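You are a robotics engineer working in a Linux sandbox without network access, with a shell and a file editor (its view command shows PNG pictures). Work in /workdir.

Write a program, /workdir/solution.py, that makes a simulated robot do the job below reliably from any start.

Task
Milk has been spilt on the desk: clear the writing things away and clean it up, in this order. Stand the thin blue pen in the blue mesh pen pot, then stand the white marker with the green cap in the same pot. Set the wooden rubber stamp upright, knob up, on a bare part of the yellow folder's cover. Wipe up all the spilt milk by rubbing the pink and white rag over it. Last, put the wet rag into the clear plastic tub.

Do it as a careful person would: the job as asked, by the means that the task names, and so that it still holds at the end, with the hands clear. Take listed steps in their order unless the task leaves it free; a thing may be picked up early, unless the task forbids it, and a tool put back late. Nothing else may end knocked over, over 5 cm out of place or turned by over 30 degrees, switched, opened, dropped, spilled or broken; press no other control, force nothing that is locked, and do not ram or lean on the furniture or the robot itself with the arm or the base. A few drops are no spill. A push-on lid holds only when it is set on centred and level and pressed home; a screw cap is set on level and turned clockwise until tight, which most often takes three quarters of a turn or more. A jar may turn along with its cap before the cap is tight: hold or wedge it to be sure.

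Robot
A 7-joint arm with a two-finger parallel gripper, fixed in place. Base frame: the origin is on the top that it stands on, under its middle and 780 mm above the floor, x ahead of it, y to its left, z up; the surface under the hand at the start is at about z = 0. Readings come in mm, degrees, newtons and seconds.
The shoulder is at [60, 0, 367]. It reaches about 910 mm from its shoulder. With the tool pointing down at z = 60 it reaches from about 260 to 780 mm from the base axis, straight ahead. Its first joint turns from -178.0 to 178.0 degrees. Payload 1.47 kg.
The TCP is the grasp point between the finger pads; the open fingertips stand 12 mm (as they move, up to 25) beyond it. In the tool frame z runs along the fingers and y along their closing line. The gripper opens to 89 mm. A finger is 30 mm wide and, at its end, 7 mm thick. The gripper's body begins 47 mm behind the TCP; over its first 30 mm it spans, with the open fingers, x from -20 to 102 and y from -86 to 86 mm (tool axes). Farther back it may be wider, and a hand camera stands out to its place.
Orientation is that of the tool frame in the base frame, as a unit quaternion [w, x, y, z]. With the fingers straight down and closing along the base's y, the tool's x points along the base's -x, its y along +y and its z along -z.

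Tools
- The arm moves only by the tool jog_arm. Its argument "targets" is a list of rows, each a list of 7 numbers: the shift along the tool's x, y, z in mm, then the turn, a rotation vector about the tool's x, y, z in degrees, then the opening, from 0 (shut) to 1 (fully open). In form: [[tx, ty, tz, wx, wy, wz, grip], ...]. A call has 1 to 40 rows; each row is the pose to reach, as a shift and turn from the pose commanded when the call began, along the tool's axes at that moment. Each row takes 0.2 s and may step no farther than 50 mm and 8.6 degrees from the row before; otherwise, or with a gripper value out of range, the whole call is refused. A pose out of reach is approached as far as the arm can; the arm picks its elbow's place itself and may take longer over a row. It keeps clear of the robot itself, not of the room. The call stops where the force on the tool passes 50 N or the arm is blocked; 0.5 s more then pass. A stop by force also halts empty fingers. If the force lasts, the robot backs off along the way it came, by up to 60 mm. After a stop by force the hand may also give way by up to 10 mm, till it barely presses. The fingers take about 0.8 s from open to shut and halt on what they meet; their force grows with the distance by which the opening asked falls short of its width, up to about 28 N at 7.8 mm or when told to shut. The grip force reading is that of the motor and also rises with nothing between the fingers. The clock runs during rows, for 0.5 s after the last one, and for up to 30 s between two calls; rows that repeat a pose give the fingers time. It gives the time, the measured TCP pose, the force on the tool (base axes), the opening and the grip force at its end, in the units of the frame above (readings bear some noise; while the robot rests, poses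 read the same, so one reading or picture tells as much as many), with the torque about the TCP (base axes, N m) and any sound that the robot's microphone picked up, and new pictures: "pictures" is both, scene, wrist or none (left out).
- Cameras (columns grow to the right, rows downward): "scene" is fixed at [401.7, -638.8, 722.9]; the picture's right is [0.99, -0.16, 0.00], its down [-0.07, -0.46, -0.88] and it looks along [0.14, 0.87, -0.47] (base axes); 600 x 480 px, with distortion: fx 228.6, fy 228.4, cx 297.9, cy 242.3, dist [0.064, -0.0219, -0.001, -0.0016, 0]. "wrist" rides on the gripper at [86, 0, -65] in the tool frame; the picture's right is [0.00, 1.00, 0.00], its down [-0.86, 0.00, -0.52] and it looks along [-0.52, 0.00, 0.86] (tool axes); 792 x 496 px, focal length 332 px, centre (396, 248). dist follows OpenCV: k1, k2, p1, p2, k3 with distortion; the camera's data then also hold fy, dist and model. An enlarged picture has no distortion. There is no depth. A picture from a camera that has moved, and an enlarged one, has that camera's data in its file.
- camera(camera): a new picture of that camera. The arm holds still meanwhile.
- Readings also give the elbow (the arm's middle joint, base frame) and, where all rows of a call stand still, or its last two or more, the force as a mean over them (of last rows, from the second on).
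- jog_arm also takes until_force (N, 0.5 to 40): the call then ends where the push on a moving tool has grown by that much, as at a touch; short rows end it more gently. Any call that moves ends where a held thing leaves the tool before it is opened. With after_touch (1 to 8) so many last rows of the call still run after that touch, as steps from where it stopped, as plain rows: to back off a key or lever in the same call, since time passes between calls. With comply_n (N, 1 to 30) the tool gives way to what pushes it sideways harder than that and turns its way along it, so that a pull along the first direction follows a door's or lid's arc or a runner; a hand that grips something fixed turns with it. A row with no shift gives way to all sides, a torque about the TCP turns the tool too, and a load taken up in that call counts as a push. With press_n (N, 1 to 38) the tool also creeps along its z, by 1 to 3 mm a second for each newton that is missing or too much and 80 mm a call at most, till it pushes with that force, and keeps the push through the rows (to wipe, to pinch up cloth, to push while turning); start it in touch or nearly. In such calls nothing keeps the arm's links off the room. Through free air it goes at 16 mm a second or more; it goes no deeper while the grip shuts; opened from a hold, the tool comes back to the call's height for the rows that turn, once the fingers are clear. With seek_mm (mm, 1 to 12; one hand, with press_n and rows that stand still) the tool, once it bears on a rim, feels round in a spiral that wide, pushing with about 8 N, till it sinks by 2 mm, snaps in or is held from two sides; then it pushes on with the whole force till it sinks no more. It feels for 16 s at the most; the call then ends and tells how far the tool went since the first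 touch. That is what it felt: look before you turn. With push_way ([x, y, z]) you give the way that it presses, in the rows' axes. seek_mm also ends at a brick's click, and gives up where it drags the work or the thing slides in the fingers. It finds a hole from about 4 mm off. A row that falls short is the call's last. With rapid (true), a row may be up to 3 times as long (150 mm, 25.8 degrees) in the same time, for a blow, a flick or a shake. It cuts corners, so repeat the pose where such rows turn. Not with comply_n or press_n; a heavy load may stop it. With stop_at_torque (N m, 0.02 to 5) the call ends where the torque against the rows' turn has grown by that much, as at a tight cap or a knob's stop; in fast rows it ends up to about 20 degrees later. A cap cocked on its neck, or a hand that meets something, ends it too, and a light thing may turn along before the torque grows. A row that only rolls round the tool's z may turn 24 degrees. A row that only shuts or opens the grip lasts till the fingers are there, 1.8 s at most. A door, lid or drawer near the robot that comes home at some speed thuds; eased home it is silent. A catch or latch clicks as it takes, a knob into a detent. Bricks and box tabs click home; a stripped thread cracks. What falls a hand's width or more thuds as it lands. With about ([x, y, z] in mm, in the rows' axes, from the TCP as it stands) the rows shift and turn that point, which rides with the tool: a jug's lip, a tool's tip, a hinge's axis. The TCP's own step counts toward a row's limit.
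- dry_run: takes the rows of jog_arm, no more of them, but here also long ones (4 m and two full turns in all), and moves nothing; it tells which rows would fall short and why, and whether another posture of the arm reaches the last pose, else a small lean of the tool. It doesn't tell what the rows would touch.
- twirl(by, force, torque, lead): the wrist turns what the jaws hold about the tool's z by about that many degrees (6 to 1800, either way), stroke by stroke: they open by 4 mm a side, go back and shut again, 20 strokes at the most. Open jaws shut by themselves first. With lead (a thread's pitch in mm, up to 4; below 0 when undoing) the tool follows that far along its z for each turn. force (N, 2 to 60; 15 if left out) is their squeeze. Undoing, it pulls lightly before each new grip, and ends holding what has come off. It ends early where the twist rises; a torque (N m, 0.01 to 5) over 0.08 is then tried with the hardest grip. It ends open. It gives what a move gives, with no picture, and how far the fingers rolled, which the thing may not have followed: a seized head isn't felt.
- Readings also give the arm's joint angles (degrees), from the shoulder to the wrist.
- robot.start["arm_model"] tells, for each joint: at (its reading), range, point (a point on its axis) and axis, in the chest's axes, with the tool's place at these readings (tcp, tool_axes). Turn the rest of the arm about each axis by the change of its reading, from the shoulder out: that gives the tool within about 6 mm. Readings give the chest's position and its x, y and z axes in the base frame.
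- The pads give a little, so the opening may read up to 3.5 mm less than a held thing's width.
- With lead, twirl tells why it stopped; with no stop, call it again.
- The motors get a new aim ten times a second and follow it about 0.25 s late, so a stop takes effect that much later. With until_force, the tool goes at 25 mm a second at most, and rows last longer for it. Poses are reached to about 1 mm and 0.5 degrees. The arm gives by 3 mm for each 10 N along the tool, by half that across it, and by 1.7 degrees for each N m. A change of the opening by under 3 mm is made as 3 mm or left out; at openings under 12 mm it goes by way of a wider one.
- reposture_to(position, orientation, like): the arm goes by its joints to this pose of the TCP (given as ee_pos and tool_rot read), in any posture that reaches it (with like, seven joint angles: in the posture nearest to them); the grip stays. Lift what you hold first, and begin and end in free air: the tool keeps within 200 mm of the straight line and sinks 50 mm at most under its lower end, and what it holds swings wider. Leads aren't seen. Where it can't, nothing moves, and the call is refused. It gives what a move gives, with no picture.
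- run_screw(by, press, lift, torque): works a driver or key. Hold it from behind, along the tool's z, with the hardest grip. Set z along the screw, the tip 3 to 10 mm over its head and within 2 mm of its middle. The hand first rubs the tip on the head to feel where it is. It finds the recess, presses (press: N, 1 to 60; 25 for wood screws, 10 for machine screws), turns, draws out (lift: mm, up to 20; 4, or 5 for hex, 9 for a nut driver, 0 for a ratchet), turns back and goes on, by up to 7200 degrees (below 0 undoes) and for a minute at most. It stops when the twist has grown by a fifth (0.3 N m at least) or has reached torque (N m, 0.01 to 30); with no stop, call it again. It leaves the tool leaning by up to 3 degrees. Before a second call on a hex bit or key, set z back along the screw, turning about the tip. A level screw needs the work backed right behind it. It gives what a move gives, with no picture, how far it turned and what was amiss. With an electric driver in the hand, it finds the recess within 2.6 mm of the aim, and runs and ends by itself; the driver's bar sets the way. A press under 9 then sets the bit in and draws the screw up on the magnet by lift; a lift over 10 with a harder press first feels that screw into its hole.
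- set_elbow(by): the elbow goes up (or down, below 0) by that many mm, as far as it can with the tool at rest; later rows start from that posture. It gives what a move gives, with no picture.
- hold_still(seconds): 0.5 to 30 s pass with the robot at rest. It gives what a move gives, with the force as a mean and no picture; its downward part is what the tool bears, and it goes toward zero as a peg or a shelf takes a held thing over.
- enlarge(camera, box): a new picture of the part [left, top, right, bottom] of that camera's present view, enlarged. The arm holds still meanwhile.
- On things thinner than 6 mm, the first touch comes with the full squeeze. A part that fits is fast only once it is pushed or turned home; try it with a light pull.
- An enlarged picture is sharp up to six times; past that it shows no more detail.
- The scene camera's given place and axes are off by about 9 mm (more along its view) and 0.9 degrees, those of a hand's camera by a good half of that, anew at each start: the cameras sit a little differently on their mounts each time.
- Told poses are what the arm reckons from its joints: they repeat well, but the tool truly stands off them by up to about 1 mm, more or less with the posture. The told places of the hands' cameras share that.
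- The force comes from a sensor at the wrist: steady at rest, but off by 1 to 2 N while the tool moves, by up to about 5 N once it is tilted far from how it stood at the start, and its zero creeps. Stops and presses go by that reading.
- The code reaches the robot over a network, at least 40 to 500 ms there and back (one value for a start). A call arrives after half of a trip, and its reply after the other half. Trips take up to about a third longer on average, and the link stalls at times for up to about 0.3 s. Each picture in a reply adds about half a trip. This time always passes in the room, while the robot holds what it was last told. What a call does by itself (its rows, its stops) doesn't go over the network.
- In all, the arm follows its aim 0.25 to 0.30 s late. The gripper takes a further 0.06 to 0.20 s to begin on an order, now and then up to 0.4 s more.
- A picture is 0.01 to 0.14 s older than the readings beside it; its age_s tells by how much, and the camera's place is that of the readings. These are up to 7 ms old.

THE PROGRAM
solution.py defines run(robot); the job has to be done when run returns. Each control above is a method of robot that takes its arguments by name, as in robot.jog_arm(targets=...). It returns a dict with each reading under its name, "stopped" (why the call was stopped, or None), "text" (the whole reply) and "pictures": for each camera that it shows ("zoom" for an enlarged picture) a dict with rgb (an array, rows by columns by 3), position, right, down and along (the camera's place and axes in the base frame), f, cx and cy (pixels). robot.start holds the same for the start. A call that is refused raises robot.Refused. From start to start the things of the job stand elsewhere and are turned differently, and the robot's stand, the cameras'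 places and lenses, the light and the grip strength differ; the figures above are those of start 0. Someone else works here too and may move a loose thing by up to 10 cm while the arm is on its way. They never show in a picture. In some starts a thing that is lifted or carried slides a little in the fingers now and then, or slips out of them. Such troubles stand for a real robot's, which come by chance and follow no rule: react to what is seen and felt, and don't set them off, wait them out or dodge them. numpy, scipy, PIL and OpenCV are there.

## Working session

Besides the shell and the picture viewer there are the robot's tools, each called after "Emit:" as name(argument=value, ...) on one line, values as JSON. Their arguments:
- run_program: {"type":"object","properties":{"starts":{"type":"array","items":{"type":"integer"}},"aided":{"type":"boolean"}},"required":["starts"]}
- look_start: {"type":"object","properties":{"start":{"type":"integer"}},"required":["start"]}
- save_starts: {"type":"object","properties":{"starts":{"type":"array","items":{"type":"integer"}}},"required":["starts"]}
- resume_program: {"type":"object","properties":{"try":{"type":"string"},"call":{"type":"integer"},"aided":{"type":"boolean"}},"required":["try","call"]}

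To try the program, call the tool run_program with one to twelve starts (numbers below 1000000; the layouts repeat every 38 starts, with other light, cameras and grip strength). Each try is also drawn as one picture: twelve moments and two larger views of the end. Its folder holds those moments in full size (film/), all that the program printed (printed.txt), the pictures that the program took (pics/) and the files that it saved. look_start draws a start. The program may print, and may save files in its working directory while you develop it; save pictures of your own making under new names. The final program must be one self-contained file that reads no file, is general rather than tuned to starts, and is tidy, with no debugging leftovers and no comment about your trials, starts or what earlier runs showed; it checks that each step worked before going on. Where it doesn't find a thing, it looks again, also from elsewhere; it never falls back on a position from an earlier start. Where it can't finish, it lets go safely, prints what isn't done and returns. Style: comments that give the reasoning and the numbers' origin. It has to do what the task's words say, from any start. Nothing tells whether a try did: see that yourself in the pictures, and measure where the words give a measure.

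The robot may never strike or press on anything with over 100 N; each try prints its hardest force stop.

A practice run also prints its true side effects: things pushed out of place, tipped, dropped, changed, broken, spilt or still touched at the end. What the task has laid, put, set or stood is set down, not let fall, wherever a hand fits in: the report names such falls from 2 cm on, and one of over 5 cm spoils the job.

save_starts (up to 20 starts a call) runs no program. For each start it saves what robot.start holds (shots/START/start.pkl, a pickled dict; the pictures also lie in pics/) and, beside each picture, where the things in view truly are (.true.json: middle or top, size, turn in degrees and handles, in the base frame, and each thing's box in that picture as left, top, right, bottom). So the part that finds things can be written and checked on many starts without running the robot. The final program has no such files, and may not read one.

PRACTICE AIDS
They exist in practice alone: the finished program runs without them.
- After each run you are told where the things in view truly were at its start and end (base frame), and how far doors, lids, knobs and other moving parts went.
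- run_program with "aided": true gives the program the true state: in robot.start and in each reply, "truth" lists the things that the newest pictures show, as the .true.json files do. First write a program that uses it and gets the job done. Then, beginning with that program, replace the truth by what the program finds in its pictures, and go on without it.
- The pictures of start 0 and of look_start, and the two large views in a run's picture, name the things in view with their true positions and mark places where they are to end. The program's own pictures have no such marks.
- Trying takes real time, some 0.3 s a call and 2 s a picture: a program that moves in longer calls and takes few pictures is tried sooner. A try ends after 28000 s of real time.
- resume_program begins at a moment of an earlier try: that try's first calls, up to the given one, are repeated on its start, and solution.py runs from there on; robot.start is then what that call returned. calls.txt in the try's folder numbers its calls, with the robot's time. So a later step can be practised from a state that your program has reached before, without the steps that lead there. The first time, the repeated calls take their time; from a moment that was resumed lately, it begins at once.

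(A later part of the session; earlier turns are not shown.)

Emit:
run_program(starts=[5082,5083,5084,5085,5086,5087,5088,5089,5090,5091])

```text
start 5082: the program ran to its end; ended at 487 s after 306 calls; force stops 0; side effects: none; picture: runs/055_start5082/film.png
truly, at the start (base frame, mm): pen middle [569.0, 435.0, 5.0], turned -153.0 degrees; pen pot middle [405.0, 432.0, 49.0], turned -59.0 degrees; marker pen middle [262.0, 453.0, 9.0], turned -143.0 degrees; rubber stamp middle [163.0, 158.0, 39.0], turned 51.0 degrees; yellow folder middle [129.0, 653.0, 25.0], turned 51.0 degrees; pink rag middle [423.0, 732.0, 8.0], its own corners [[434.0, 628.0, 1.0], [486.0, 748.0, 1.0], [421.0, 840.0, 5.0], [313.0, 733.0, 1.0]], 46% lying open; clear tub middle [281.0, 270.0, 30.0], turned -10.0 degrees
truly, at the end (base frame, mm): pen middle [408.0, 438.0, 62.0], turned -128.0 degrees; pen pot middle [405.0, 432.0, 49.0], turned -59.0 degrees; marker pen middle [413.0, 417.0, 72.0], turned 61.0 degrees; rubber stamp middle [247.0, 695.0, 62.0], turned -129.0 degrees; yellow folder middle [130.0, 653.0, 25.0], turned 51.0 degrees; pink rag middle [282.0, 259.0, 22.0], its own corners [[294.0, 226.0, 7.0], [299.0, 251.0, 5.0], [271.0, 258.0, 5.0], [236.0, 251.0, 5.0]], 13% lying open; clear tub middle [281.0, 270.0, 30.0], turned -10.0 degrees; near power lead middle [7.0, 341.0, 6.0]; near lead plug middle [6.0, 372.0, 20.0], turned 170.0 degrees; crumpled plastic bag middle [11.0, 359.0, 4.0], its own corners [[0.0, 225.0, 7.0], [127.0, 365.0, 0.0], [26.0, 492.0, 1.0], [-114.0, 350.0, 0.0]], 80% lying open; video lead middle [98.0, 533.0, 4.0]; near lead connector middle [-51.0, 379.0, 9.0], turned -39.0 degrees; near video lead plug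 middle [-12.0, 464.0, 8.0], turned -53.0 degrees; top paper sheet middle [104.0, 583.0, 26.0], its own corners [[124.0, 440.0, 14.0], [248.0, 593.0, 16.0], [84.0, 725.0, 37.0], [-40.0, 573.0, 36.0]], 100% lying open; bottom paper sheet middle [106.0, 583.0, 25.0], its own corners [[121.0, 440.0, 14.0], [250.0, 587.0, 15.0], [91.0, 726.0, 36.0], [-38.0, 579.0, 35.0]], 100% lying open; middle paper sheet middle [103.0, 583.0, 26.0], its own corners [[127.0, 441.0, 14.0], [246.0, 597.0, 17.0], [78.0, 725.0, 37.0], [-41.0, 569.0, 35.0]], 100% lying open
truly, parts that move: computer power button slides from 0 (shut) to 2 (open) mm: -0 at the start, -0 to -0 on the way, -0 at the end; lower blue folder cover turns from 0 (shut) to 178 (open) degrees: -0 at the start, -0 to -0 on the way, -0 at the end; upper blue folder cover turns from 0 (shut) to 178 (open) degrees: -0 at the start, -0 to -0 on the way, -0 at the end; yellow folder cover turns from 0 (shut) to 178 (open) degrees: -0 at the start, -0 to -0 on the way, -0 at the end; left key slides from 0 (shut) to 3 (open) mm: -0 at the start, -0 to -0 on the way, -0 at the end; down key slides from 0 (shut) to 3 (open) mm: -0 at the start, -0 to -0 on the way, -0 at the end; right ctrl key slides from 0 (shut) to 3 (open) mm: -0 at the start, -0 to 0.7 on the way, 0 at the end; right shift key slides from 0 (shut) to 3 (open) mm: -0 at the start, -0 to -0 on the way, -0 at the end
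Trying again: the arm was stopped: stopped in row 6: the held thing left the tool; the commanded pose is now the measured one
The job is done.

start 5083: the program ran to its end; ended at 419 s after 271 calls; force stops 0; side effects: none; picture: runs/055_start5083/film.png
truly, at the start (base frame, mm): pen middle [715.0, -95.0, 5.0], turned 0.0 degrees; pen pot middle [605.0, -65.0, 49.0], turned 0.0 degrees; marker pen middle [706.0, 46.0, 9.0], turned 100.0 degrees; rubber stamp middle [397.0, 77.0, 39.0], turned 169.0 degrees; yellow folder middle [603.0, 370.0, 25.0], turned 6.0 degrees; pink rag middle [867.0, 219.0, 8.0], its own corners [[801.0, 137.0, 1.0], [923.0, 185.0, 1.0], [942.0, 296.0, 5.0], [790.0, 297.0, 1.0]], 46% lying open; clear tub middle [268.0, 13.0, 30.0], turned -93.0 degrees
truly, at the end (base frame, mm): pen middle [604.0, -89.0, 72.0], turned -91.0 degrees; pen pot middle [605.0, -65.0, 49.0], turned 0.0 degrees; marker pen middle [614.0, -75.0, 68.0], turned -79.0 degrees; rubber stamp middle [698.0, 311.0, 61.0], turned -135.0 degrees; yellow folder middle [603.0, 370.0, 25.0], turned 6.0 degrees; pink rag middle [240.0, 17.0, 22.0], its own corners [[237.0, -10.0, 10.0], [262.0, -11.0, 5.0], [251.0, 2.0, 5.0], [235.0, 43.0, 5.0]], 16% lying open; clear tub middle [268.0, 13.0, 30.0], turned -93.0 degrees; near power lead middle [296.0, 236.0, 6.0]; near lead plug middle [317.0, 259.0, 20.0], turned 125.0 degrees; crumpled plastic bag middle [312.0, 246.0, 4.0], its own corners [[209.0, 159.0, 7.0], [398.0, 169.0, 0.0], [416.0, 330.0, 1.0], [216.0, 328.0, 0.0]], 80% lying open; near lead connector middle [282.0, 304.0, 9.0], turned -84.0 degrees; small bubble wrap scrap middle [255.0, 315.0, 18.0], its own corners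 [[240.0, 261.0, 10.0], [308.0, 296.0, 29.0], [269.0, 368.0, 7.0], [202.0, 331.0, 3.0]], 95% lying open; near video lead plug middle [369.0, 337.0, 8.0], turned -98.0 degrees; video lead middle [496.0, 307.0, 4.0]; far lead connector middle [401.0, 349.0, 9.0], turned -92.0 degrees; top paper sheet middle [536.0, 339.0, 26.0], its own corners [[449.0, 224.0, 14.0], [644.0, 244.0, 16.0], [622.0, 454.0, 37.0], [427.0, 433.0, 36.0]], 100% lying open
truly, parts that move: computer power button slides from 0 (shut) to 2 (open) mm: -0 at the start, -0 to -0 on the way, -0 at the end; lower blue folder cover turns from 0 (shut) to 178 (open) degrees: -0 at the start, -0 to -0 on the way, -0 at the end; upper blue folder cover turns from 0 (shut) to 178 (open) degrees: -0 at the start, -0 to -0 on the way, -0 at the end; yellow folder cover turns from 0 (shut) to 178 (open) degrees: -0 at the start, -0 to -0 on the way, -0 at the end; right monitor screen turns from 0 (shut) to 16 (open) degrees: -0 at the start, -0 to -0 on the way, -0 at the end; left key slides from 0 (shut) to 3 (open) mm: -0 at the start, -0 to -0 on the way, -0 at the end; down key slides from 0 (shut) to 3 (open) mm: -0 at the start, -0 to -0 on the way, -0 at the end; right ctrl key slides from 0 (shut) to 3 (open) mm: -0 at the start, -0 to 0.9 on the way, 0 at the end
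The job is done.

start 5084: the program ran to its end; ended at 451 s after 265 calls; force stops 0; side effects: none; picture: runs/055_start5084/film.png
truly, at the start (base frame, mm): pen middle [784.0, -108.0, 5.0], turned 165.0 degrees; pen pot middle [464.0, -85.0, 49.0], turned -176.0 degrees; marker pen middle [623.0, 33.0, 9.0], turned -61.0 degrees; rubber stamp middle [220.0, 71.0, 39.0], turned -45.0 degrees; yellow folder middle [553.0, 370.0, 25.0], turned 6.0 degrees; pink rag middle [817.0, 219.0, 8.0], its own corners [[751.0, 137.0, 1.0], [873.0, 185.0, 1.0], [892.0, 296.0, 5.0], [740.0, 297.0, 1.0]], 46% lying open; clear tub middle [450.0, 70.0, 30.0], turned 0.0 degrees; top paper sheet middle [485.0, 339.0, 26.0], its own corners [[399.0, 224.0, 14.0], [594.0, 244.0, 16.0], [572.0, 454.0, 37.0], [377.0, 433.0, 35.0]], 100% lying open; middle paper sheet middle [485.0, 340.0, 26.0], its own corners [[402.0, 222.0, 14.0], [596.0, 248.0, 17.0], [567.0, 458.0, 37.0], [373.0, 431.0, 35.0]], 100% lying open; bottom paper sheet middle [487.0, 338.0, 25.0], its own corners [[396.0, 226.0, 14.0], [592.0, 239.0, 15.0], [578.0, 450.0, 36.0], [382.0, 436.0, 35.0]], 100% lying open; computer case middle [275.0, 544.0, 145.0], turned -5.0 degrees; video lead middle [446.0, 307.0, 4.0]; near video lead plug middle [319.0, 337.0, 8.0], turned -98.0 degrees; far lead connector middle [351.0, 349.0, 9.0], turned -92.0 degrees; near lead plug middle [267.0, 259.0, 20.0], turned 125.0 degrees; crumpled plastic bag middle [262.0, 246.0, 4.0], its own corners [[159.0, 159.0, 7.0], [348.0, 169.0, 0.0], [366.0, 330.0, 1.0], [166.0, 328.0, 0.0]], 80% lying open
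truly, at the end (base frame, mm): pen middle [482.0, -84.0, 70.0], turned 15.0 degrees; pen pot middle [464.0, -85.0, 49.0], turned -176.0 degrees; marker pen middle [467.0, -93.0, 66.0], turned -14.0 degrees; rubber stamp middle [668.0, 322.0, 62.0], turned 83.0 degrees; yellow folder middle [553.0, 370.0, 25.0], turned 6.0 degrees; pink rag middle [447.0, 66.0, 21.0], its own corners [[415.0, 61.0, 14.0], [418.0, 40.0, 5.0], [480.0, 56.0, 12.0], [474.0, 63.0, 5.0]], 19% lying open; clear tub middle [450.0, 70.0, 30.0], turned 0.0 degrees; near power lead middle [246.0, 236.0, 6.0]; near lead plug middle [267.0, 259.0, 20.0], turned 125.0 degrees; crumpled plastic bag middle [262.0, 246.0, 4.0], its own corners [[159.0, 159.0, 7.0], [348.0, 169.0, 0.0], [366.0, 330.0, 1.0], [166.0, 328.0, 0.0]], 80% lying open; video lead middle [446.0, 307.0, 4.0]; near lead connector middle [232.0, 304.0, 9.0], turned -84.0 degrees; near video lead plug middle [319.0, 337.0, 8.0], turned -98.0 degrees; top paper sheet middle [486.0, 339.0, 26.0], its own corners [[399.0, 224.0, 14.0], [594.0, 244.0, 16.0], [572.0, 454.0, 37.0], [377.0, 433.0, 36.0]], 100% lying open; bottom paper sheet middle [487.0, 338.0, 25.0], its own corners [[396.0, 226.0, 14.0], [592.0, 239.0, 15.0], [578.0, 449.0, 36.0], [382.0, 436.0, 35.0]], 100% lying open; middle paper sheet middle [485.0, 340.0, 26.0], its own corners [[402.0, 222.0, 14.0], [596.0, 248.0, 17.0], [567.0, 457.0, 37.0], [373.0, 431.0, 35.0]], 100% lying open
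truly, parts that move: computer power button slides from 0 (shut) to 2 (open) mm: -0 at the start, -0 to -0 on the way, -0 at the end; lower blue folder cover turns from 0 (shut) to 178 (open) degrees: -0 at the start, -0 to -0 on the way, -0 at the end; upper blue folder cover turns from 0 (shut) to 178 (open) degrees: -0 at the start, -0 to -0 on the way, -0 at the end; yellow folder cover turns from 0 (shut) to 178 (open) degrees: -0 at the start, -0 to -0 on the way, -0 at the end; left key slides from 0 (shut) to 3 (open) mm: -0 at the start, -0 to -0 on the way, -0 at the end; down key slides from 0 (shut) to 3 (open) mm: -0 at the start, -0 to -0 on the way, -0 at the end; right monitor screen turns from 0 (shut) to 16 (open) degrees: -0 at the start, -0 to -0 on the way, -0 at the end; right key slides from 0 (shut) to 3 (open) mm: -0 at the start, -0 to -0 on the way, -0 at the end
The job is done.

start 5085: the program ran to its end; ended at 520 s after 296 calls; force stops 0; side effects: none; picture: runs/055_start5085/film.png
truly, at the start (base frame, mm): pen middle [441.0, -549.0, 5.0], turned 118.0 degrees; pen pot middle [284.0, -420.0, 49.0], turned -118.0 degrees; marker pen middle [462.0, -384.0, 9.0], turned 70.0 degrees; rubber stamp middle [185.0, -145.0, 39.0], turned -166.0 degrees; yellow folder middle [653.0, -129.0, 25.0], turned -39.0 degrees; pink rag middle [732.0, -422.0, 8.0], its own corners [[628.0, -434.0, 1.0], [748.0, -486.0, 1.0], [840.0, -421.0, 5.0], [733.0, -313.0, 1.0]], 46% lying open; clear tub middle [352.0, -271.0, 30.0], turned -125.0 degrees; near lead plug middle [372.0, -6.0, 20.0], turned 80.0 degrees; near power lead middle [341.0, -7.0, 6.0]; crumpled plastic bag middle [359.0, -11.0, 4.0], its own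 corners [[225.0, 0.0, 7.0], [365.0, -126.0, 0.0], [492.0, -26.0, 1.0], [350.0, 114.0, 0.0]], 80% lying open; small bubble wrap scrap middle [367.0, 78.0, 18.0], its own corners [[319.0, 51.0, 10.0], [391.0, 27.0, 29.0], [415.0, 105.0, 7.0], [341.0, 127.0, 3.0]], 95% lying open; near lead connector middle [379.0, 52.0, 9.0], turned -129.0 degrees; near video lead plug middle [464.0, 13.0, 8.0], turned -143.0 degrees; computer case middle [579.0, 191.0, 145.0], turned -50.0 degrees; far lead connector middle [495.0, -2.0, 9.0], turned -137.0 degrees; video lead middle [533.0, -98.0, 4.0]
truly, at the end (base frame, mm): pen middle [293.0, -441.0, 72.0], turned -40.0 degrees; pen pot middle [284.0, -420.0, 49.0], turned -118.0 degrees; marker pen middle [282.0, -426.0, 65.0], turned -91.0 degrees; rubber stamp middle [695.0, -252.0, 61.0], turned -16.0 degrees; yellow folder middle [653.0, -129.0, 25.0], turned -39.0 degrees; pink rag middle [338.0, -271.0, 22.0], its own corners [[265.0, -262.0, 55.0], [334.0, -284.0, 5.0], [358.0, -266.0, 5.0], [342.0, -246.0, 5.0]], 17% lying open; clear tub middle [352.0, -271.0, 30.0], turned -125.0 degrees; near power lead middle [341.0, -7.0, 6.0]; near lead plug middle [372.0, -6.0, 20.0], turned 80.0 degrees; crumpled plastic bag middle [359.0, -11.0, 4.0], its own corners [[225.0, 0.0, 7.0], [365.0, -126.0, 0.0], [492.0, -26.0, 1.0], [350.0, 114.0, 0.0]], 80% lying open; video lead middle [533.0, -98.0, 4.0]; near lead connector middle [379.0, 52.0, 9.0], turned -129.0 degrees; near video lead plug middle [464.0, 13.0, 8.0], turned -143.0 degrees; top paper sheet middle [583.0, -104.0, 26.0], its own corners [[440.0, -124.0, 14.0], [593.0, -247.0, 16.0], [725.0, -83.0, 37.0], [573.0, 40.0, 36.0]], 100% lying open; bottom paper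 sheet middle [583.0, -106.0, 25.0], its own corners [[440.0, -121.0, 14.0], [588.0, -249.0, 15.0], [726.0, -90.0, 36.0], [579.0, 38.0, 35.0]], 100% lying open; middle paper sheet middle [583.0, -102.0, 26.0], its own corners [[441.0, -127.0, 14.0], [597.0, -246.0, 17.0], [725.0, -77.0, 37.0], [569.0, 41.0, 35.0]], 100% lying open
truly, parts that move: computer power button slides from 0 (shut) to 2 (open) mm: -0 at the start, -0 to -0 on the way, -0 at the end; lower blue folder cover turns from 0 (shut) to 178 (open) degrees: -0 at the start, -0 to -0 on the way, -0 at the end; upper blue folder cover turns from 0 (shut) to 178 (open) degrees: -0 at the start, -0 to -0 on the way, -0 at the end; yellow folder cover turns from 0 (shut) to 178 (open) degrees: -0 at the start, -0 to -0 on the way, -0 at the end; right ctrl key slides from 0 (shut) to 3 (open) mm: -0 at the start, -0 to 0.5 on the way, 0 at the end; up key slides from 0 (shut) to 3 (open) mm: -0 at the start, -0 to -0 on the way, -0 at the end; right key slides from 0 (shut) to 3 (open) mm: -0 at the start, -0 to -0 on the way, -0 at the end; left key slides from 0 (shut) to 3 (open) mm: -0 at the start, -0 to -0 on the way, -0 at the end
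Trying again: the marker isn't in the fingers
The job is done.

start 5086: the program ran to its end; ended at 383 s after 256 calls; force stops 0; side effects: none; picture: runs/055_start5086/film.png
truly, at the start (base frame, mm): pen middle [720.0, -67.0, 5.0], turned 145.0 degrees; pen pot middle [553.0, 7.0, 49.0], turned 159.0 degrees; marker pen middle [555.0, 95.0, 9.0], turned 0.0 degrees; rubber stamp middle [292.0, -84.0, 39.0], turned 85.0 degrees; yellow folder middle [503.0, 370.0, 25.0], turned 6.0 degrees; pink rag middle [767.0, 219.0, 8.0], its own corners [[701.0, 137.0, 1.0], [823.0, 185.0, 1.0], [842.0, 296.0, 5.0], [690.0, 297.0, 1.0]], 46% lying open; clear tub middle [355.0, 42.0, 30.0], turned -71.0 degrees
truly, at the end (base frame, mm): pen middle [570.0, 25.0, 73.0], turned -134.0 degrees; pen pot middle [553.0, 7.0, 49.0], turned 159.0 degrees; marker pen middle [563.0, 9.0, 67.0], turned 6.0 degrees; rubber stamp middle [625.0, 315.0, 62.0], turned -32.0 degrees; yellow folder middle [503.0, 370.0, 25.0], turned 6.0 degrees; pink rag middle [345.0, 35.0, 21.0], its own corners [[301.0, 12.0, 5.0], [332.0, 5.0, 7.0], [355.0, 37.0, 5.0], [325.0, 36.0, 5.0]], 16% lying open; clear tub middle [355.0, 42.0, 30.0], turned -71.0 degrees; near lead plug middle [217.0, 259.0, 20.0], turned 125.0 degrees; crumpled plastic bag middle [212.0, 246.0, 4.0], its own corners [[109.0, 159.0, 7.0], [298.0, 169.0, 0.0], [316.0, 330.0, 1.0], [116.0, 328.0, 0.0]], 80% lying open; near power lead middle [196.0, 236.0, 6.0]; video lead middle [396.0, 307.0, 4.0]; top paper sheet middle [436.0, 339.0, 26.0], its own corners [[349.0, 224.0, 14.0], [544.0, 244.0, 16.0], [522.0, 454.0, 37.0], [327.0, 433.0, 36.0]], 100% lying open; bottom paper sheet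 middle [437.0, 338.0, 25.0], its own corners [[346.0, 226.0, 14.0], [542.0, 239.0, 15.0], [528.0, 449.0, 36.0], [332.0, 436.0, 35.0]], 100% lying open; middle paper sheet middle [435.0, 340.0, 26.0], its own corners [[352.0, 222.0, 14.0], [546.0, 248.0, 17.0], [517.0, 457.0, 37.0], [323.0, 431.0, 35.0]], 100% lying open; near video lead plug middle [269.0, 337.0, 8.0], turned -98.0 degrees; lower blue folder cover middle [512.0, 324.0, 16.0], turned to -0.0 degrees (shut 0.0, open 178.0)
truly, parts that move: computer power button slides from 0 (shut) to 2 (open) mm: -0 at the start, -0 to -0 on the way, -0 at the end; lower blue folder cover turns from 0 (shut) to 178 (open) degrees: -0 at the start, -0 to -0 on the way, -0 at the end; upper blue folder cover turns from 0 (shut) to 178 (open) degrees: -0 at the start, -0 to -0 on the way, -0 at the end; left key slides from 0 (shut) to 3 (open) mm: -0 at the start, -0 to -0 on the way, -0 at the end; yellow folder cover turns from 0 (shut) to 178 (open) degrees: -0 at the start, -0 to -0 on the way, -0 at the end; down key slides from 0 (shut) to 3 (open) mm: -0 at the start, -0 to -0 on the way, -0 at the end; right key slides from 0 (shut) to 3 (open) mm: -0 at the start, -0 to -0 on the way, -0 at the end; right ctrl key slides from 0 (shut) to 3 (open) mm: -0 at the start, -0 to 0.5 on the way, 0 at the end
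The job is done.

start 5087: the program ran to its end; ended at 378 s after 258 calls; force stops 0; side effects: none; picture: runs/055_start5087/film.png
truly, at the start (base frame, mm): pen middle [564.0, 53.0, 5.0], turned -95.0 degrees; pen pot middle [455.0, -100.0, 49.0], turned 98.0 degrees; marker pen middle [667.0, 132.0, 9.0], turned -170.0 degrees; rubber stamp middle [262.0, 73.0, 39.0], turned 111.0 degrees; yellow folder middle [553.0, 370.0, 25.0], turned 6.0 degrees; pink rag middle [817.0, 219.0, 8.0], its own corners [[751.0, 137.0, 1.0], [873.0, 185.0, 1.0], [892.0, 296.0, 5.0], [740.0, 297.0, 1.0]], 46% lying open; clear tub middle [452.0, 59.0, 30.0], turned 5.0 degrees; near lead plug middle [267.0, 259.0, 20.0], turned 125.0 degrees; near power lead middle [246.0, 236.0, 6.0]; crumpled plastic bag middle [262.0, 246.0, 4.0], its own corners [[159.0, 159.0, 7.0], [348.0, 169.0, 0.0], [366.0, 330.0, 1.0], [166.0, 328.0, 0.0]], 80% lying open; video lead middle [446.0, 307.0, 4.0]; top paper sheet middle [485.0, 339.0, 26.0], its own corners [[399.0, 224.0, 14.0], [594.0, 244.0, 16.0], [572.0, 454.0, 37.0], [377.0, 433.0, 35.0]], 100% lying open; middle paper sheet middle [485.0, 340.0, 26.0], its own corners [[402.0, 222.0, 14.0], [596.0, 248.0, 17.0], [567.0, 458.0, 37.0], [373.0, 431.0, 35.0]], 100% lying open; bottom paper sheet middle [487.0, 338.0, 25.0], its own corners [[396.0, 226.0, 14.0], [592.0, 239.0, 15.0], [578.0, 450.0, 36.0], [382.0, 436.0, 35.0]], 100% lying open; near video lead plug middle [319.0, 337.0, 8.0], turned -98.0 degrees; near lead connector middle [232.0, 304.0, 9.0], turned -84.0 degrees
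truly, at the end (base frame, mm): pen middle [454.0, -92.0, 62.0], turned -42.0 degrees; pen pot middle [455.0, -100.0, 49.0], turned 98.0 degrees; marker pen middle [445.0, -102.0, 66.0], turned 138.0 degrees; rubber stamp middle [668.0, 323.0, 62.0], turned 41.0 degrees; yellow folder middle [553.0, 370.0, 25.0], turned 6.0 degrees; pink rag middle [453.0, 55.0, 21.0], its own corners [[402.0, 77.0, 6.0], [434.0, 9.0, 8.0], [474.0, 34.0, 5.0], [486.0, 83.0, 5.0]], 21% lying open; clear tub middle [452.0, 59.0, 30.0], turned 5.0 degrees; near power lead middle [246.0, 236.0, 6.0]; near lead plug middle [267.0, 259.0, 20.0], turned 125.0 degrees; crumpled plastic bag middle [262.0, 246.0, 4.0], its own corners [[159.0, 159.0, 7.0], [348.0, 169.0, 0.0], [366.0, 330.0, 1.0], [166.0, 328.0, 0.0]], 80% lying open; video lead middle [446.0, 307.0, 4.0]; near lead connector middle [232.0, 304.0, 9.0], turned -84.0 degrees; near video lead plug middle [319.0, 337.0, 8.0], turned -98.0 degrees; top paper sheet middle [486.0, 339.0, 26.0], its own corners [[399.0, 224.0, 14.0], [594.0, 244.0, 16.0], [572.0, 454.0, 37.0], [377.0, 433.0, 36.0]], 100% lying open; bottom paper sheet middle [487.0, 338.0, 25.0], its own corners [[396.0, 226.0, 14.0], [592.0, 239.0, 15.0], [578.0, 449.0, 36.0], [382.0, 436.0, 35.0]], 100% lying open; middle paper sheet middle [485.0, 340.0, 26.0], its own corners [[402.0, 222.0, 14.0], [596.0, 248.0, 17.0], [567.0, 457.0, 37.0], [373.0, 431.0, 35.0]], 100% lying open
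truly, parts that move: computer power button slides from 0 (shut) to 2 (open) mm: -0 at the start, -0 to -0 on the way, -0 at the end; lower blue folder cover turns from 0 (shut) to 178 (open) degrees: -0 at the start, -0 to -0 on the way, -0 at the end; upper blue folder cover turns from 0 (shut) to 178 (open) degrees: -0 at the start, -0 to -0 on the way, -0 at the end; yellow folder cover turns from 0 (shut) to 178 (open) degrees: -0 at the start, -0 to -0 on the way, -0 at the end; ins key slides from 0 (shut) to 3 (open) mm: -0 at the start, -0 to -0 on the way, -0 at the end; number pad zero key slides from 0 (shut) to 3 (open) mm: -0 at the start, -0 to -0 on the way, -0 at the end; left key slides from 0 (shut) to 3 (open) mm: -0 at the start, -0 to -0 on the way, -0 at the end; down key slides from 0 (shut) to 3 (open) mm: -0 at the start, -0 to -0 on the way, -0 at the end
The job is done.

start 5088: the program ran to its end; ended at 408 s after 265 calls; force stops 0; side effects: none; picture: runs/055_start5088/film.png
truly, at the start (base frame, mm): pen middle [687.0, -113.0, 5.0], turned -165.0 degrees; pen pot middle [395.0, -82.0, 49.0], turned 61.0 degrees; marker pen middle [654.0, -43.0, 9.0], turned 14.0 degrees; rubber stamp middle [295.0, -47.0, 39.0], turned -102.0 degrees; yellow folder middle [503.0, 370.0, 25.0], turned 6.0 degrees; pink rag middle [767.0, 219.0, 8.0], its own corners [[701.0, 137.0, 1.0], [823.0, 185.0, 1.0], [842.0, 296.0, 5.0], [690.0, 297.0, 1.0]], 46% lying open; clear tub middle [400.0, 70.0, 30.0], turned 0.0 degrees
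truly, at the end (base frame, mm): pen middle [379.0, -77.0, 68.0], turned -40.0 degrees; pen pot middle [395.0, -82.0, 49.0], turned 61.0 degrees; marker pen middle [393.0, -84.0, 68.0], turned 132.0 degrees; rubber stamp middle [618.0, 322.0, 62.0], turned -13.0 degrees; yellow folder middle [503.0, 370.0, 25.0], turned 6.0 degrees; pink rag middle [393.0, 68.0, 22.0], its own corners [[373.0, 62.0, 8.0], [352.0, 56.0, 10.0], [402.0, 61.0, 5.0], [423.0, 86.0, 5.0]], 20% lying open; clear tub middle [400.0, 70.0, 30.0], turned 0.0 degrees; near lead plug middle [217.0, 259.0, 20.0], turned 125.0 degrees; crumpled plastic bag middle [212.0, 246.0, 4.0], its own corners [[109.0, 159.0, 7.0], [298.0, 169.0, 0.0], [316.0, 330.0, 1.0], [116.0, 328.0, 0.0]], 80% lying open; near power lead middle [196.0, 236.0, 6.0]; video lead middle [396.0, 307.0, 4.0]; top paper sheet middle [435.0, 339.0, 26.0], its own corners [[349.0, 224.0, 14.0], [544.0, 244.0, 16.0], [522.0, 454.0, 37.0], [327.0, 433.0, 36.0]], 100% lying open; bottom paper sheet middle [437.0, 338.0, 25.0], its own corners [[346.0, 226.0, 14.0], [542.0, 239.0, 15.0], [528.0, 449.0, 36.0], [332.0, 436.0, 35.0]], 100% lying open; middle paper sheet middle [434.0, 340.0, 26.0], its own corners [[352.0, 222.0, 14.0], [546.0, 249.0, 17.0], [517.0, 458.0, 37.0], [323.0, 431.0, 35.0]], 100% lying open; near video lead plug middle [269.0, 337.0, 8.0], turned -98.0 degrees; lower blue folder cover middle [512.0, 324.0, 16.0], turned to -0.0 degrees (shut 0.0, open 178.0)
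truly, parts that move: computer power button slides from 0 (shut) to 2 (open) mm: -0 at the start, -0 to -0 on the way, -0 at the end; lower blue folder cover turns from 0 (shut) to 178 (open) degrees: -0 at the start, -0 to -0 on the way, -0 at the end; upper blue folder cover turns from 0 (shut) to 178 (open) degrees: -0 at the start, -0 to -0 on the way, -0 at the end; left key slides from 0 (shut) to 3 (open) mm: -0 at the start, -0 to -0 on the way, -0 at the end; yellow folder cover turns from 0 (shut) to 178 (open) degrees: -0 at the start, -0 to -0 on the way, -0 at the end; down key slides from 0 (shut) to 3 (open) mm: -0 at the start, -0 to -0 on the way, -0 at the end; right key slides from 0 (shut) to 3 (open) mm: -0 at the start, -0 to -0 on the way, -0 at the end; right ctrl key slides from 0 (shut) to 3 (open) mm: -0 at the start, -0 to -0 on the way, 0 at the end
The job is done.

start 5089: the program ran to its end; ended at 1044 s after 530 calls; force stops 0; side effects: none; picture: runs/055_start5089/film.png
truly, at the start (base frame, mm): pen middle [697.0, -78.0, 5.0], turned 130.0 degrees; pen pot middle [416.0, -83.0, 49.0], turned 53.0 degrees; marker pen middle [574.0, 94.0, 9.0], turned -44.0 degrees; rubber stamp middle [157.0, -10.0, 39.0], turned 82.0 degrees; yellow folder middle [553.0, 370.0, 25.0], turned 6.0 degrees; pink rag middle [817.0, 219.0, 8.0], its own corners [[751.0, 137.0, 1.0], [873.0, 185.0, 1.0], [892.0, 296.0, 5.0], [740.0, 297.0, 1.0]], 46% lying open; clear tub middle [450.0, 70.0, 30.0], turned 0.0 degrees; computer case middle [275.0, 544.0, 145.0], turned -5.0 degrees; top paper sheet middle [485.0, 339.0, 26.0], its own corners [[399.0, 224.0, 14.0], [594.0, 244.0, 16.0], [572.0, 454.0, 37.0], [377.0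, 433.0, 35.0]], 100% lying open; middle paper sheet middle [485.0, 340.0, 26.0], its own corners [[402.0, 222.0, 14.0], [596.0, 248.0, 17.0], [567.0, 458.0, 37.0], [373.0, 431.0, 35.0]], 100% lying open; bottom paper sheet middle [487.0, 338.0, 25.0], its own corners [[396.0, 226.0, 14.0], [592.0, 239.0, 15.0], [578.0, 450.0, 36.0], [382.0, 436.0, 35.0]], 100% lying open; far lead connector middle [351.0, 349.0, 9.0], turned -92.0 degrees; near video lead plug middle [319.0, 337.0, 8.0], turned -98.0 degrees; far lead plug middle [325.0, 429.0, 20.0], turned 150.0 degrees; video lead middle [446.0, 307.0, 4.0]; far power lead middle [304.0, 420.0, 6.0]
truly, at the end (base frame, mm): pen middle [415.0, -109.0, 74.0], turned 86.0 degrees; pen pot middle [416.0, -83.0, 49.0], turned 53.0 degrees; marker pen middle [414.0, -72.0, 72.0], turned -86.0 degrees; rubber stamp middle [644.0, 307.0, 61.0], turned -167.0 degrees; yellow folder middle [553.0, 370.0, 25.0], turned 6.0 degrees; pink rag middle [448.0, 65.0, 19.0], its own corners [[402.0, 81.0, 5.0], [410.0, 24.0, 13.0], [468.0, 54.0, 5.0], [478.0, 82.0, 5.0]], 20% lying open; clear tub middle [450.0, 70.0, 30.0], turned 0.0 degrees; near power lead middle [246.0, 236.0, 6.0]; near lead plug middle [267.0, 259.0, 20.0], turned 125.0 degrees; crumpled plastic bag middle [262.0, 246.0, 4.0], its own corners [[159.0, 159.0, 7.0], [348.0, 169.0, 0.0], [366.0, 330.0, 1.0], [166.0, 328.0, 0.0]], 80% lying open; video lead middle [446.0, 307.0, 4.0]; near lead connector middle [232.0, 304.0, 9.0], turned -84.0 degrees; near video lead plug middle [319.0, 337.0, 8.0], turned -98.0 degrees; top paper sheet middle [485.0, 339.0, 26.0], its own corners [[399.0, 224.0, 14.0], [594.0, 244.0, 16.0], [572.0, 454.0, 37.0], [377.0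, 433.0, 35.0]], 100% lying open; bottom paper sheet middle [487.0, 338.0, 25.0], its own corners [[396.0, 226.0, 14.0], [592.0, 239.0, 15.0], [578.0, 449.0, 36.0], [382.0, 436.0, 35.0]], 100% lying open; middle paper sheet middle [484.0, 340.0, 26.0], its own corners [[402.0, 222.0, 14.0], [596.0, 248.0, 17.0], [567.0, 458.0, 37.0], [373.0, 431.0, 35.0]], 100% lying open
truly, parts that move: right monitor screen turns from 0 (shut) to 16 (open) degrees: -0 at the start, -0 to -0 on the way, -0 at the end; computer power button slides from 0 (shut) to 2 (open) mm: -0 at the start, -0 to -0 on the way, -0 at the end; lower blue folder cover turns from 0 (shut) to 178 (open) degrees: -0 at the start, -0 to -0 on the way, -0 at the end; upper blue folder cover turns from 0 (shut) to 178 (open) degrees: -0 at the start, -0 to -0 on the way, -0 at the end; yellow folder cover turns from 0 (shut) to 178 (open) degrees: -0 at the start, -0 to -0 on the way, -0 at the end; left key slides from 0 (shut) to 3 (open) mm: -0 at the start, -0 to -0 on the way, -0 at the end; down key slides from 0 (shut) to 3 (open) mm: -0 at the start, -0 to -0 on the way, -0 at the end; up key slides from 0 (shut) to 3 (open) mm: -0 at the start, -0 to -0 on the way, -0 at the end
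Trying again: the arm was stopped: stopped in row 4: the held thing left the tool; the commanded pose is now the measured one
Trying again: the arm was stopped: stopped in row 9: the held thing left the tool; the commanded pose is now the measured one
Trying again: the stamp doesn't touch down where it should
Trying again: the stamp doesn't touch down where it should
Trying again: the stamp has to be taken anew
The job is done.

start 5090: the program ran to its end; ended at 432 s after 269 calls; force stops 0; side effects: none; picture: runs/055_start5090/film.png
truly, at the start (base frame, mm): pen middle [650.0, -22.0, 5.0], turned -4.0 degrees; pen pot middle [530.0, -88.0, 49.0], turned -92.0 degrees; marker pen middle [613.0, 111.0, 9.0], turned 124.0 degrees; rubber stamp middle [389.0, -37.0, 39.0], turned 173.0 degrees; yellow folder middle [553.0, 370.0, 25.0], turned 6.0 degrees; pink rag middle [817.0, 219.0, 8.0], its own corners [[751.0, 137.0, 1.0], [873.0, 185.0, 1.0], [892.0, 296.0, 5.0], [740.0, 297.0, 1.0]], 46% lying open; clear tub middle [478.0, 90.0, 30.0], turned 175.0 degrees
truly, at the end (base frame, mm): pen middle [521.0, -67.0, 71.0], turned -42.0 degrees; pen pot middle [530.0, -88.0, 49.0], turned -92.0 degrees; marker pen middle [525.0, -96.0, 72.0], turned -155.0 degrees; rubber stamp middle [678.0, 321.0, 62.0], turned 164.0 degrees; yellow folder middle [553.0, 370.0, 25.0], turned 6.0 degrees; pink rag middle [481.0, 92.0, 22.0], its own corners [[527.0, 101.0, 5.0], [486.0, 110.0, 6.0], [449.0, 99.0, 5.0], [454.0, 75.0, 5.0]], 19% lying open; clear tub middle [478.0, 90.0, 30.0], turned 175.0 degrees; near power lead middle [246.0, 236.0, 6.0]; near lead plug middle [267.0, 259.0, 20.0], turned 125.0 degrees; crumpled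 plastic bag middle [262.0, 246.0, 4.0], its own corners [[159.0, 159.0, 7.0], [348.0, 169.0, 0.0], [366.0, 330.0, 1.0], [166.0, 328.0, 0.0]], 80% lying open; video lead middle [446.0, 307.0, 4.0]; near lead connector middle [232.0, 304.0, 9.0], turned -84.0 degrees; near video lead plug middle [319.0, 337.0, 8.0], turned -98.0 degrees; top paper sheet middle [485.0, 339.0, 26.0], its own corners [[399.0, 224.0, 14.0], [594.0, 244.0, 16.0], [572.0, 454.0, 37.0], [377.0, 433.0, 35.0]], 100% lying open; bottom paper sheet middle [487.0, 338.0, 25.0], its own corners [[396.0, 226.0, 14.0], [592.0, 239.0, 15.0], [578.0, 450.0, 36.0], [382.0, 436.0, 35.0]], 100% lying open; middle paper sheet middle [485.0, 340.0, 26.0], its own corners [[402.0, 222.0, 14.0], [596.0, 248.0, 17.0], [567.0, 458.0, 37.0], [373.0, 431.0, 35.0]], 100% lying open
truly, parts that move: computer power button slides from 0 (shut) to 2 (open) mm: -0 at the start, -0 to -0 on the way, -0 at the end; lower blue folder cover turns from 0 (shut) to 178 (open) degrees: -0 at the start, -0 to -0 on the way, -0 at the end; upper blue folder cover turns from 0 (shut) to 178 (open) degrees: -0 at the start, -0 to -0 on the way, -0 at the end; yellow folder cover turns from 0 (shut) to 178 (open) degrees: -0 at the start, -0 to -0 on the way, -0 at the end; left key slides from 0 (shut) to 3 (open) mm: -0 at the start, -0 to -0 on the way, -0 at the end; down key slides from 0 (shut) to 3 (open) mm: -0 at the start, -0 to -0 on the way, -0 at the end; up key slides from 0 (shut) to 3 (open) mm: -0 at the start, -0 to -0 on the way, -0 at the end; right ctrl key slides from 0 (shut) to 3 (open) mm: -0 at the start, -0 to -0 on the way, 0 at the end
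The job is done.

start 5091: the program ran to its end; ended at 413 s after 253 calls; force stops 0; side effects: none; picture: runs/055_start5091/film.png
truly, at the start (base frame, mm): pen middle [615.0, -95.0, 5.0], turned 0.0 degrees; pen pot middle [403.0, -82.0, 49.0], turned 175.0 degrees; marker pen middle [590.0, 40.0, 9.0], turned -77.0 degrees; rubber stamp middle [264.0, 8.0, 39.0], turned -17.0 degrees; yellow folder middle [503.0, 370.0, 25.0], turned 6.0 degrees; pink rag middle [767.0, 219.0, 8.0], its own corners [[701.0, 137.0, 1.0], [823.0, 185.0, 1.0], [842.0, 296.0, 5.0], [690.0, 297.0, 1.0]], 46% lying open; clear tub middle [423.0, 71.0, 30.0], turned -172.0 degrees; top paper sheet middle [435.0, 339.0, 26.0], its own corners [[349.0, 224.0, 14.0], [544.0, 244.0, 16.0], [522.0, 454.0, 37.0], [327.0, 433.0, 35.0]], 100% lying open; bottom paper sheet middle [437.0, 338.0, 25.0], its own corners [[346.0, 226.0, 14.0], [542.0, 239.0, 15.0], [528.0, 450.0, 36.0], [332.0, 436.0, 35.0]], 100% lying open; middle paper sheet middle [435.0, 340.0, 26.0], its own corners [[352.0, 222.0, 14.0], [546.0, 248.0, 17.0], [517.0, 458.0, 37.0], [323.0, 431.0, 35.0]], 100% lying open; video lead middle [396.0, 307.0, 4.0]; lower blue folder cover middle [512.0, 324.0, 16.0], turned to -0.0 degrees (shut 0.0, open 178.0); lower blue folder middle [513.0, 323.0, 14.0], turned 4.0 degrees; upper blue folder cover middle [505.0, 339.0, 21.0], turned to -0.0 degrees (shut 0.0, open 178.0); upper blue folder middle [506.0, 338.0, 19.0], turned 4.0 degrees; yellow folder cover middle [503.0, 371.0, 27.0], turned to -0.0 degrees (shut 0.0, open 178.0)
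truly, at the end (base frame, mm): pen middle [403.0, -98.0, 68.0], turned 83.0 degrees; pen pot middle [403.0, -82.0, 49.0], turned 175.0 degrees; marker pen middle [411.0, -85.0, 66.0], turned -78.0 degrees; rubber stamp middle [603.0, 311.0, 61.0], turned 85.0 degrees; yellow folder middle [503.0, 370.0, 25.0], turned 6.0 degrees; pink rag middle [418.0, 61.0, 21.0], its own corners [[450.0, 13.0, 5.0], [439.0, 48.0, 5.0], [403.0, 91.0, 5.0], [404.0, 34.0, 5.0]], 16% lying open; clear tub middle [423.0, 71.0, 30.0], turned -172.0 degrees; near lead plug middle [217.0, 259.0, 20.0], turned 125.0 degrees; crumpled plastic bag middle [212.0, 246.0, 4.0], its own corners [[109.0, 159.0, 7.0], [298.0, 169.0, 0.0], [316.0, 330.0, 1.0], [116.0, 328.0, 0.0]], 80% lying open; near power lead middle [196.0, 236.0, 6.0]; video lead middle [396.0, 307.0, 4.0]; top paper sheet middle [436.0, 339.0, 26.0], its own corners [[349.0, 224.0, 14.0], [544.0, 244.0, 16.0], [522.0, 454.0, 37.0], [327.0, 433.0, 35.0]], 100% lying open; bottom paper sheet middle [437.0, 338.0, 25.0], its own corners [[346.0, 226.0, 14.0], [542.0, 239.0, 15.0], [527.0, 449.0, 36.0], [332.0, 436.0, 35.0]], 100% lying open; middle paper sheet middle [435.0, 340.0, 26.0], its own corners [[352.0, 222.0, 14.0], [546.0, 248.0, 17.0], [517.0, 457.0, 37.0], [323.0, 431.0, 35.0]], 100% lying open; near video lead plug middle [269.0, 337.0, 8.0], turned -98.0 degrees; lower blue folder cover middle [512.0, 324.0, 16.0], turned to -0.0 degrees (shut 0.0, open 178.0)
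truly, parts that move: lower blue folder cover turns from 0 (shut) to 178 (open) degrees: -0 at the start, -0 to -0 on the way, -0 at the end; upper blue folder cover turns from 0 (shut) to 178 (open) degrees: -0 at the start, -0 to -0 on the way, -0 at the end; yellow folder cover turns from 0 (shut) to 178 (open) degrees: -0 at the start, -0 to -0 on the way, -0 at the end; computer power button slides from 0 (shut) to 2 (open) mm: -0 at the start, -0 to -0 on the way, -0 at the end; left key slides from 0 (shut) to 3 (open) mm: -0 at the start, -0 to -0 on the way, -0 at the end; down key slides from 0 (shut) to 3 (open) mm: -0 at the start, -0 to -0 on the way, -0 at the end; right key slides from 0 (shut) to 3 (open) mm: -0 at the start, -0 to -0 on the way, -0 at the end; right ctrl key slides from 0 (shut) to 3 (open) mm: -0 at the start, -0 to -0 on the way, 0 at the end
The job is done.
```

```bash
cd /workdir && LAST=9 python dev/endcheck.py '055_*' | cut -c1-200
```

```text
(no output)
```

View /workdir/tmp/b.png

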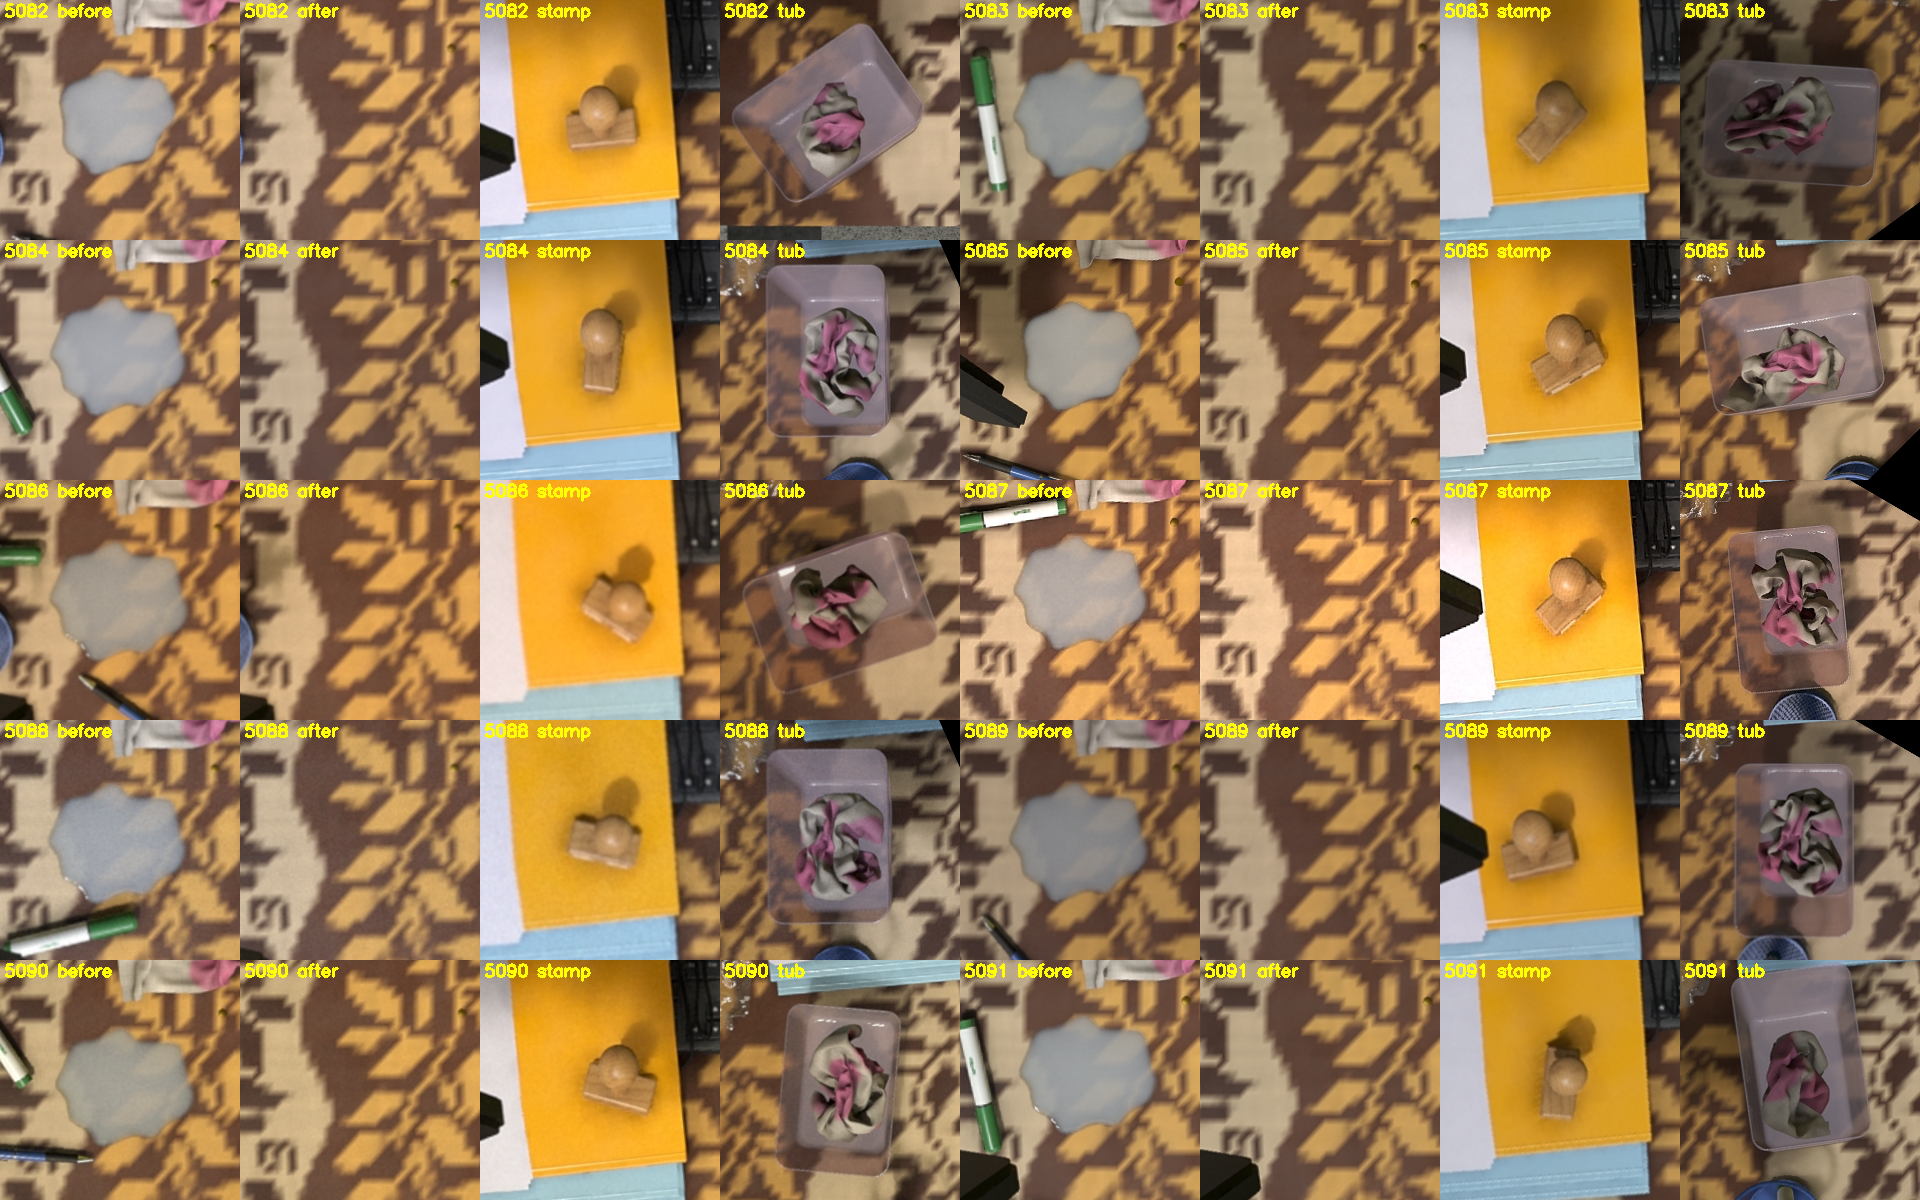

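```bash
cd /workdir; ls runs/055_start5083; cat runs/055_start5083/calls.txt | awk '{print $1,$2,$4}' | sed -n 120,200p | tr '\n' ';'
```

```text
calls.txt
film
film.png
pics
printed.txt
solution.py
120 193.5 hold_still;121 193.6 enlarge;122 195.1 jog_arm;123 196.9 jog_arm;124 198.4 jog_arm;125 201.1 reposture_to;126 201.1 camera;127 202.8 reposture_to;128 202.8 camera;129 204.8 reposture_to;130 204.9 camera;131 208.8 jog_arm;132 210.4 reposture_to;133 210.4 dry_run;134 210.5 camera;135 210.6 enlarge;136 213.9 jog_arm;137 214.0 camera;138 214.1 enlarge;139 215.6 hold_still;140 218.5 jog_arm;141 220.0 jog_arm;142 221.1 hold_still;143 222.8 jog_arm;144 222.9 dry_run;145 224.3 jog_arm;146 224.4 camera;147 224.5 enlarge;148 225.4 dry_run;149 229.0 jog_arm;150 229.1 camera;151 229.2 enlarge;152 230.6 jog_arm;153 232.4 jog_arm;154 234.0 hold_still;155 235.6 jog_arm;156 237.0 jog_arm;157 238.4 jog_arm;158 239.9 jog_arm;159 241.3 jog_arm;160 242.7 jog_arm;161 244.2 jog_arm;162 245.6 jog_arm;163 247.0 jog_arm;164 248.4 jog_arm;165 249.9 jog_arm;166 251.3 jog_arm;167 252.7 jog_arm;168 254.2 jog_arm;169 255.6 jog_arm;170 257.0 jog_arm;171 258.4 jog_arm;172 259.9 jog_arm;173 261.3 jog_arm;174 262.7 jog_arm;175 264.2 jog_arm;176 265.8 hold_still;177 265.8 enlarge;178 267.1 jog_arm;179 269.1 jog_arm;180 270.6 jog_arm;181 272.2 reposture_to;182 272.2 camera;183 274.6 reposture_to;184 274.7 camera;185 276.6 reposture_to;186 276.6 camera;187 280.8 reposture_to;188 280.9 camera;189 282.7 reposture_to;190 282.8 camera;191 282.9 enlarge;192 286.7 jog_arm;193 289.1 reposture_to;194 289.2 dry_run;195 289.2 camera;196 289.4 enlarge;197 294.3 jog_arm;198 294.4 camera;199 294.5 enlarge;200 297.8 jog_arm;
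```

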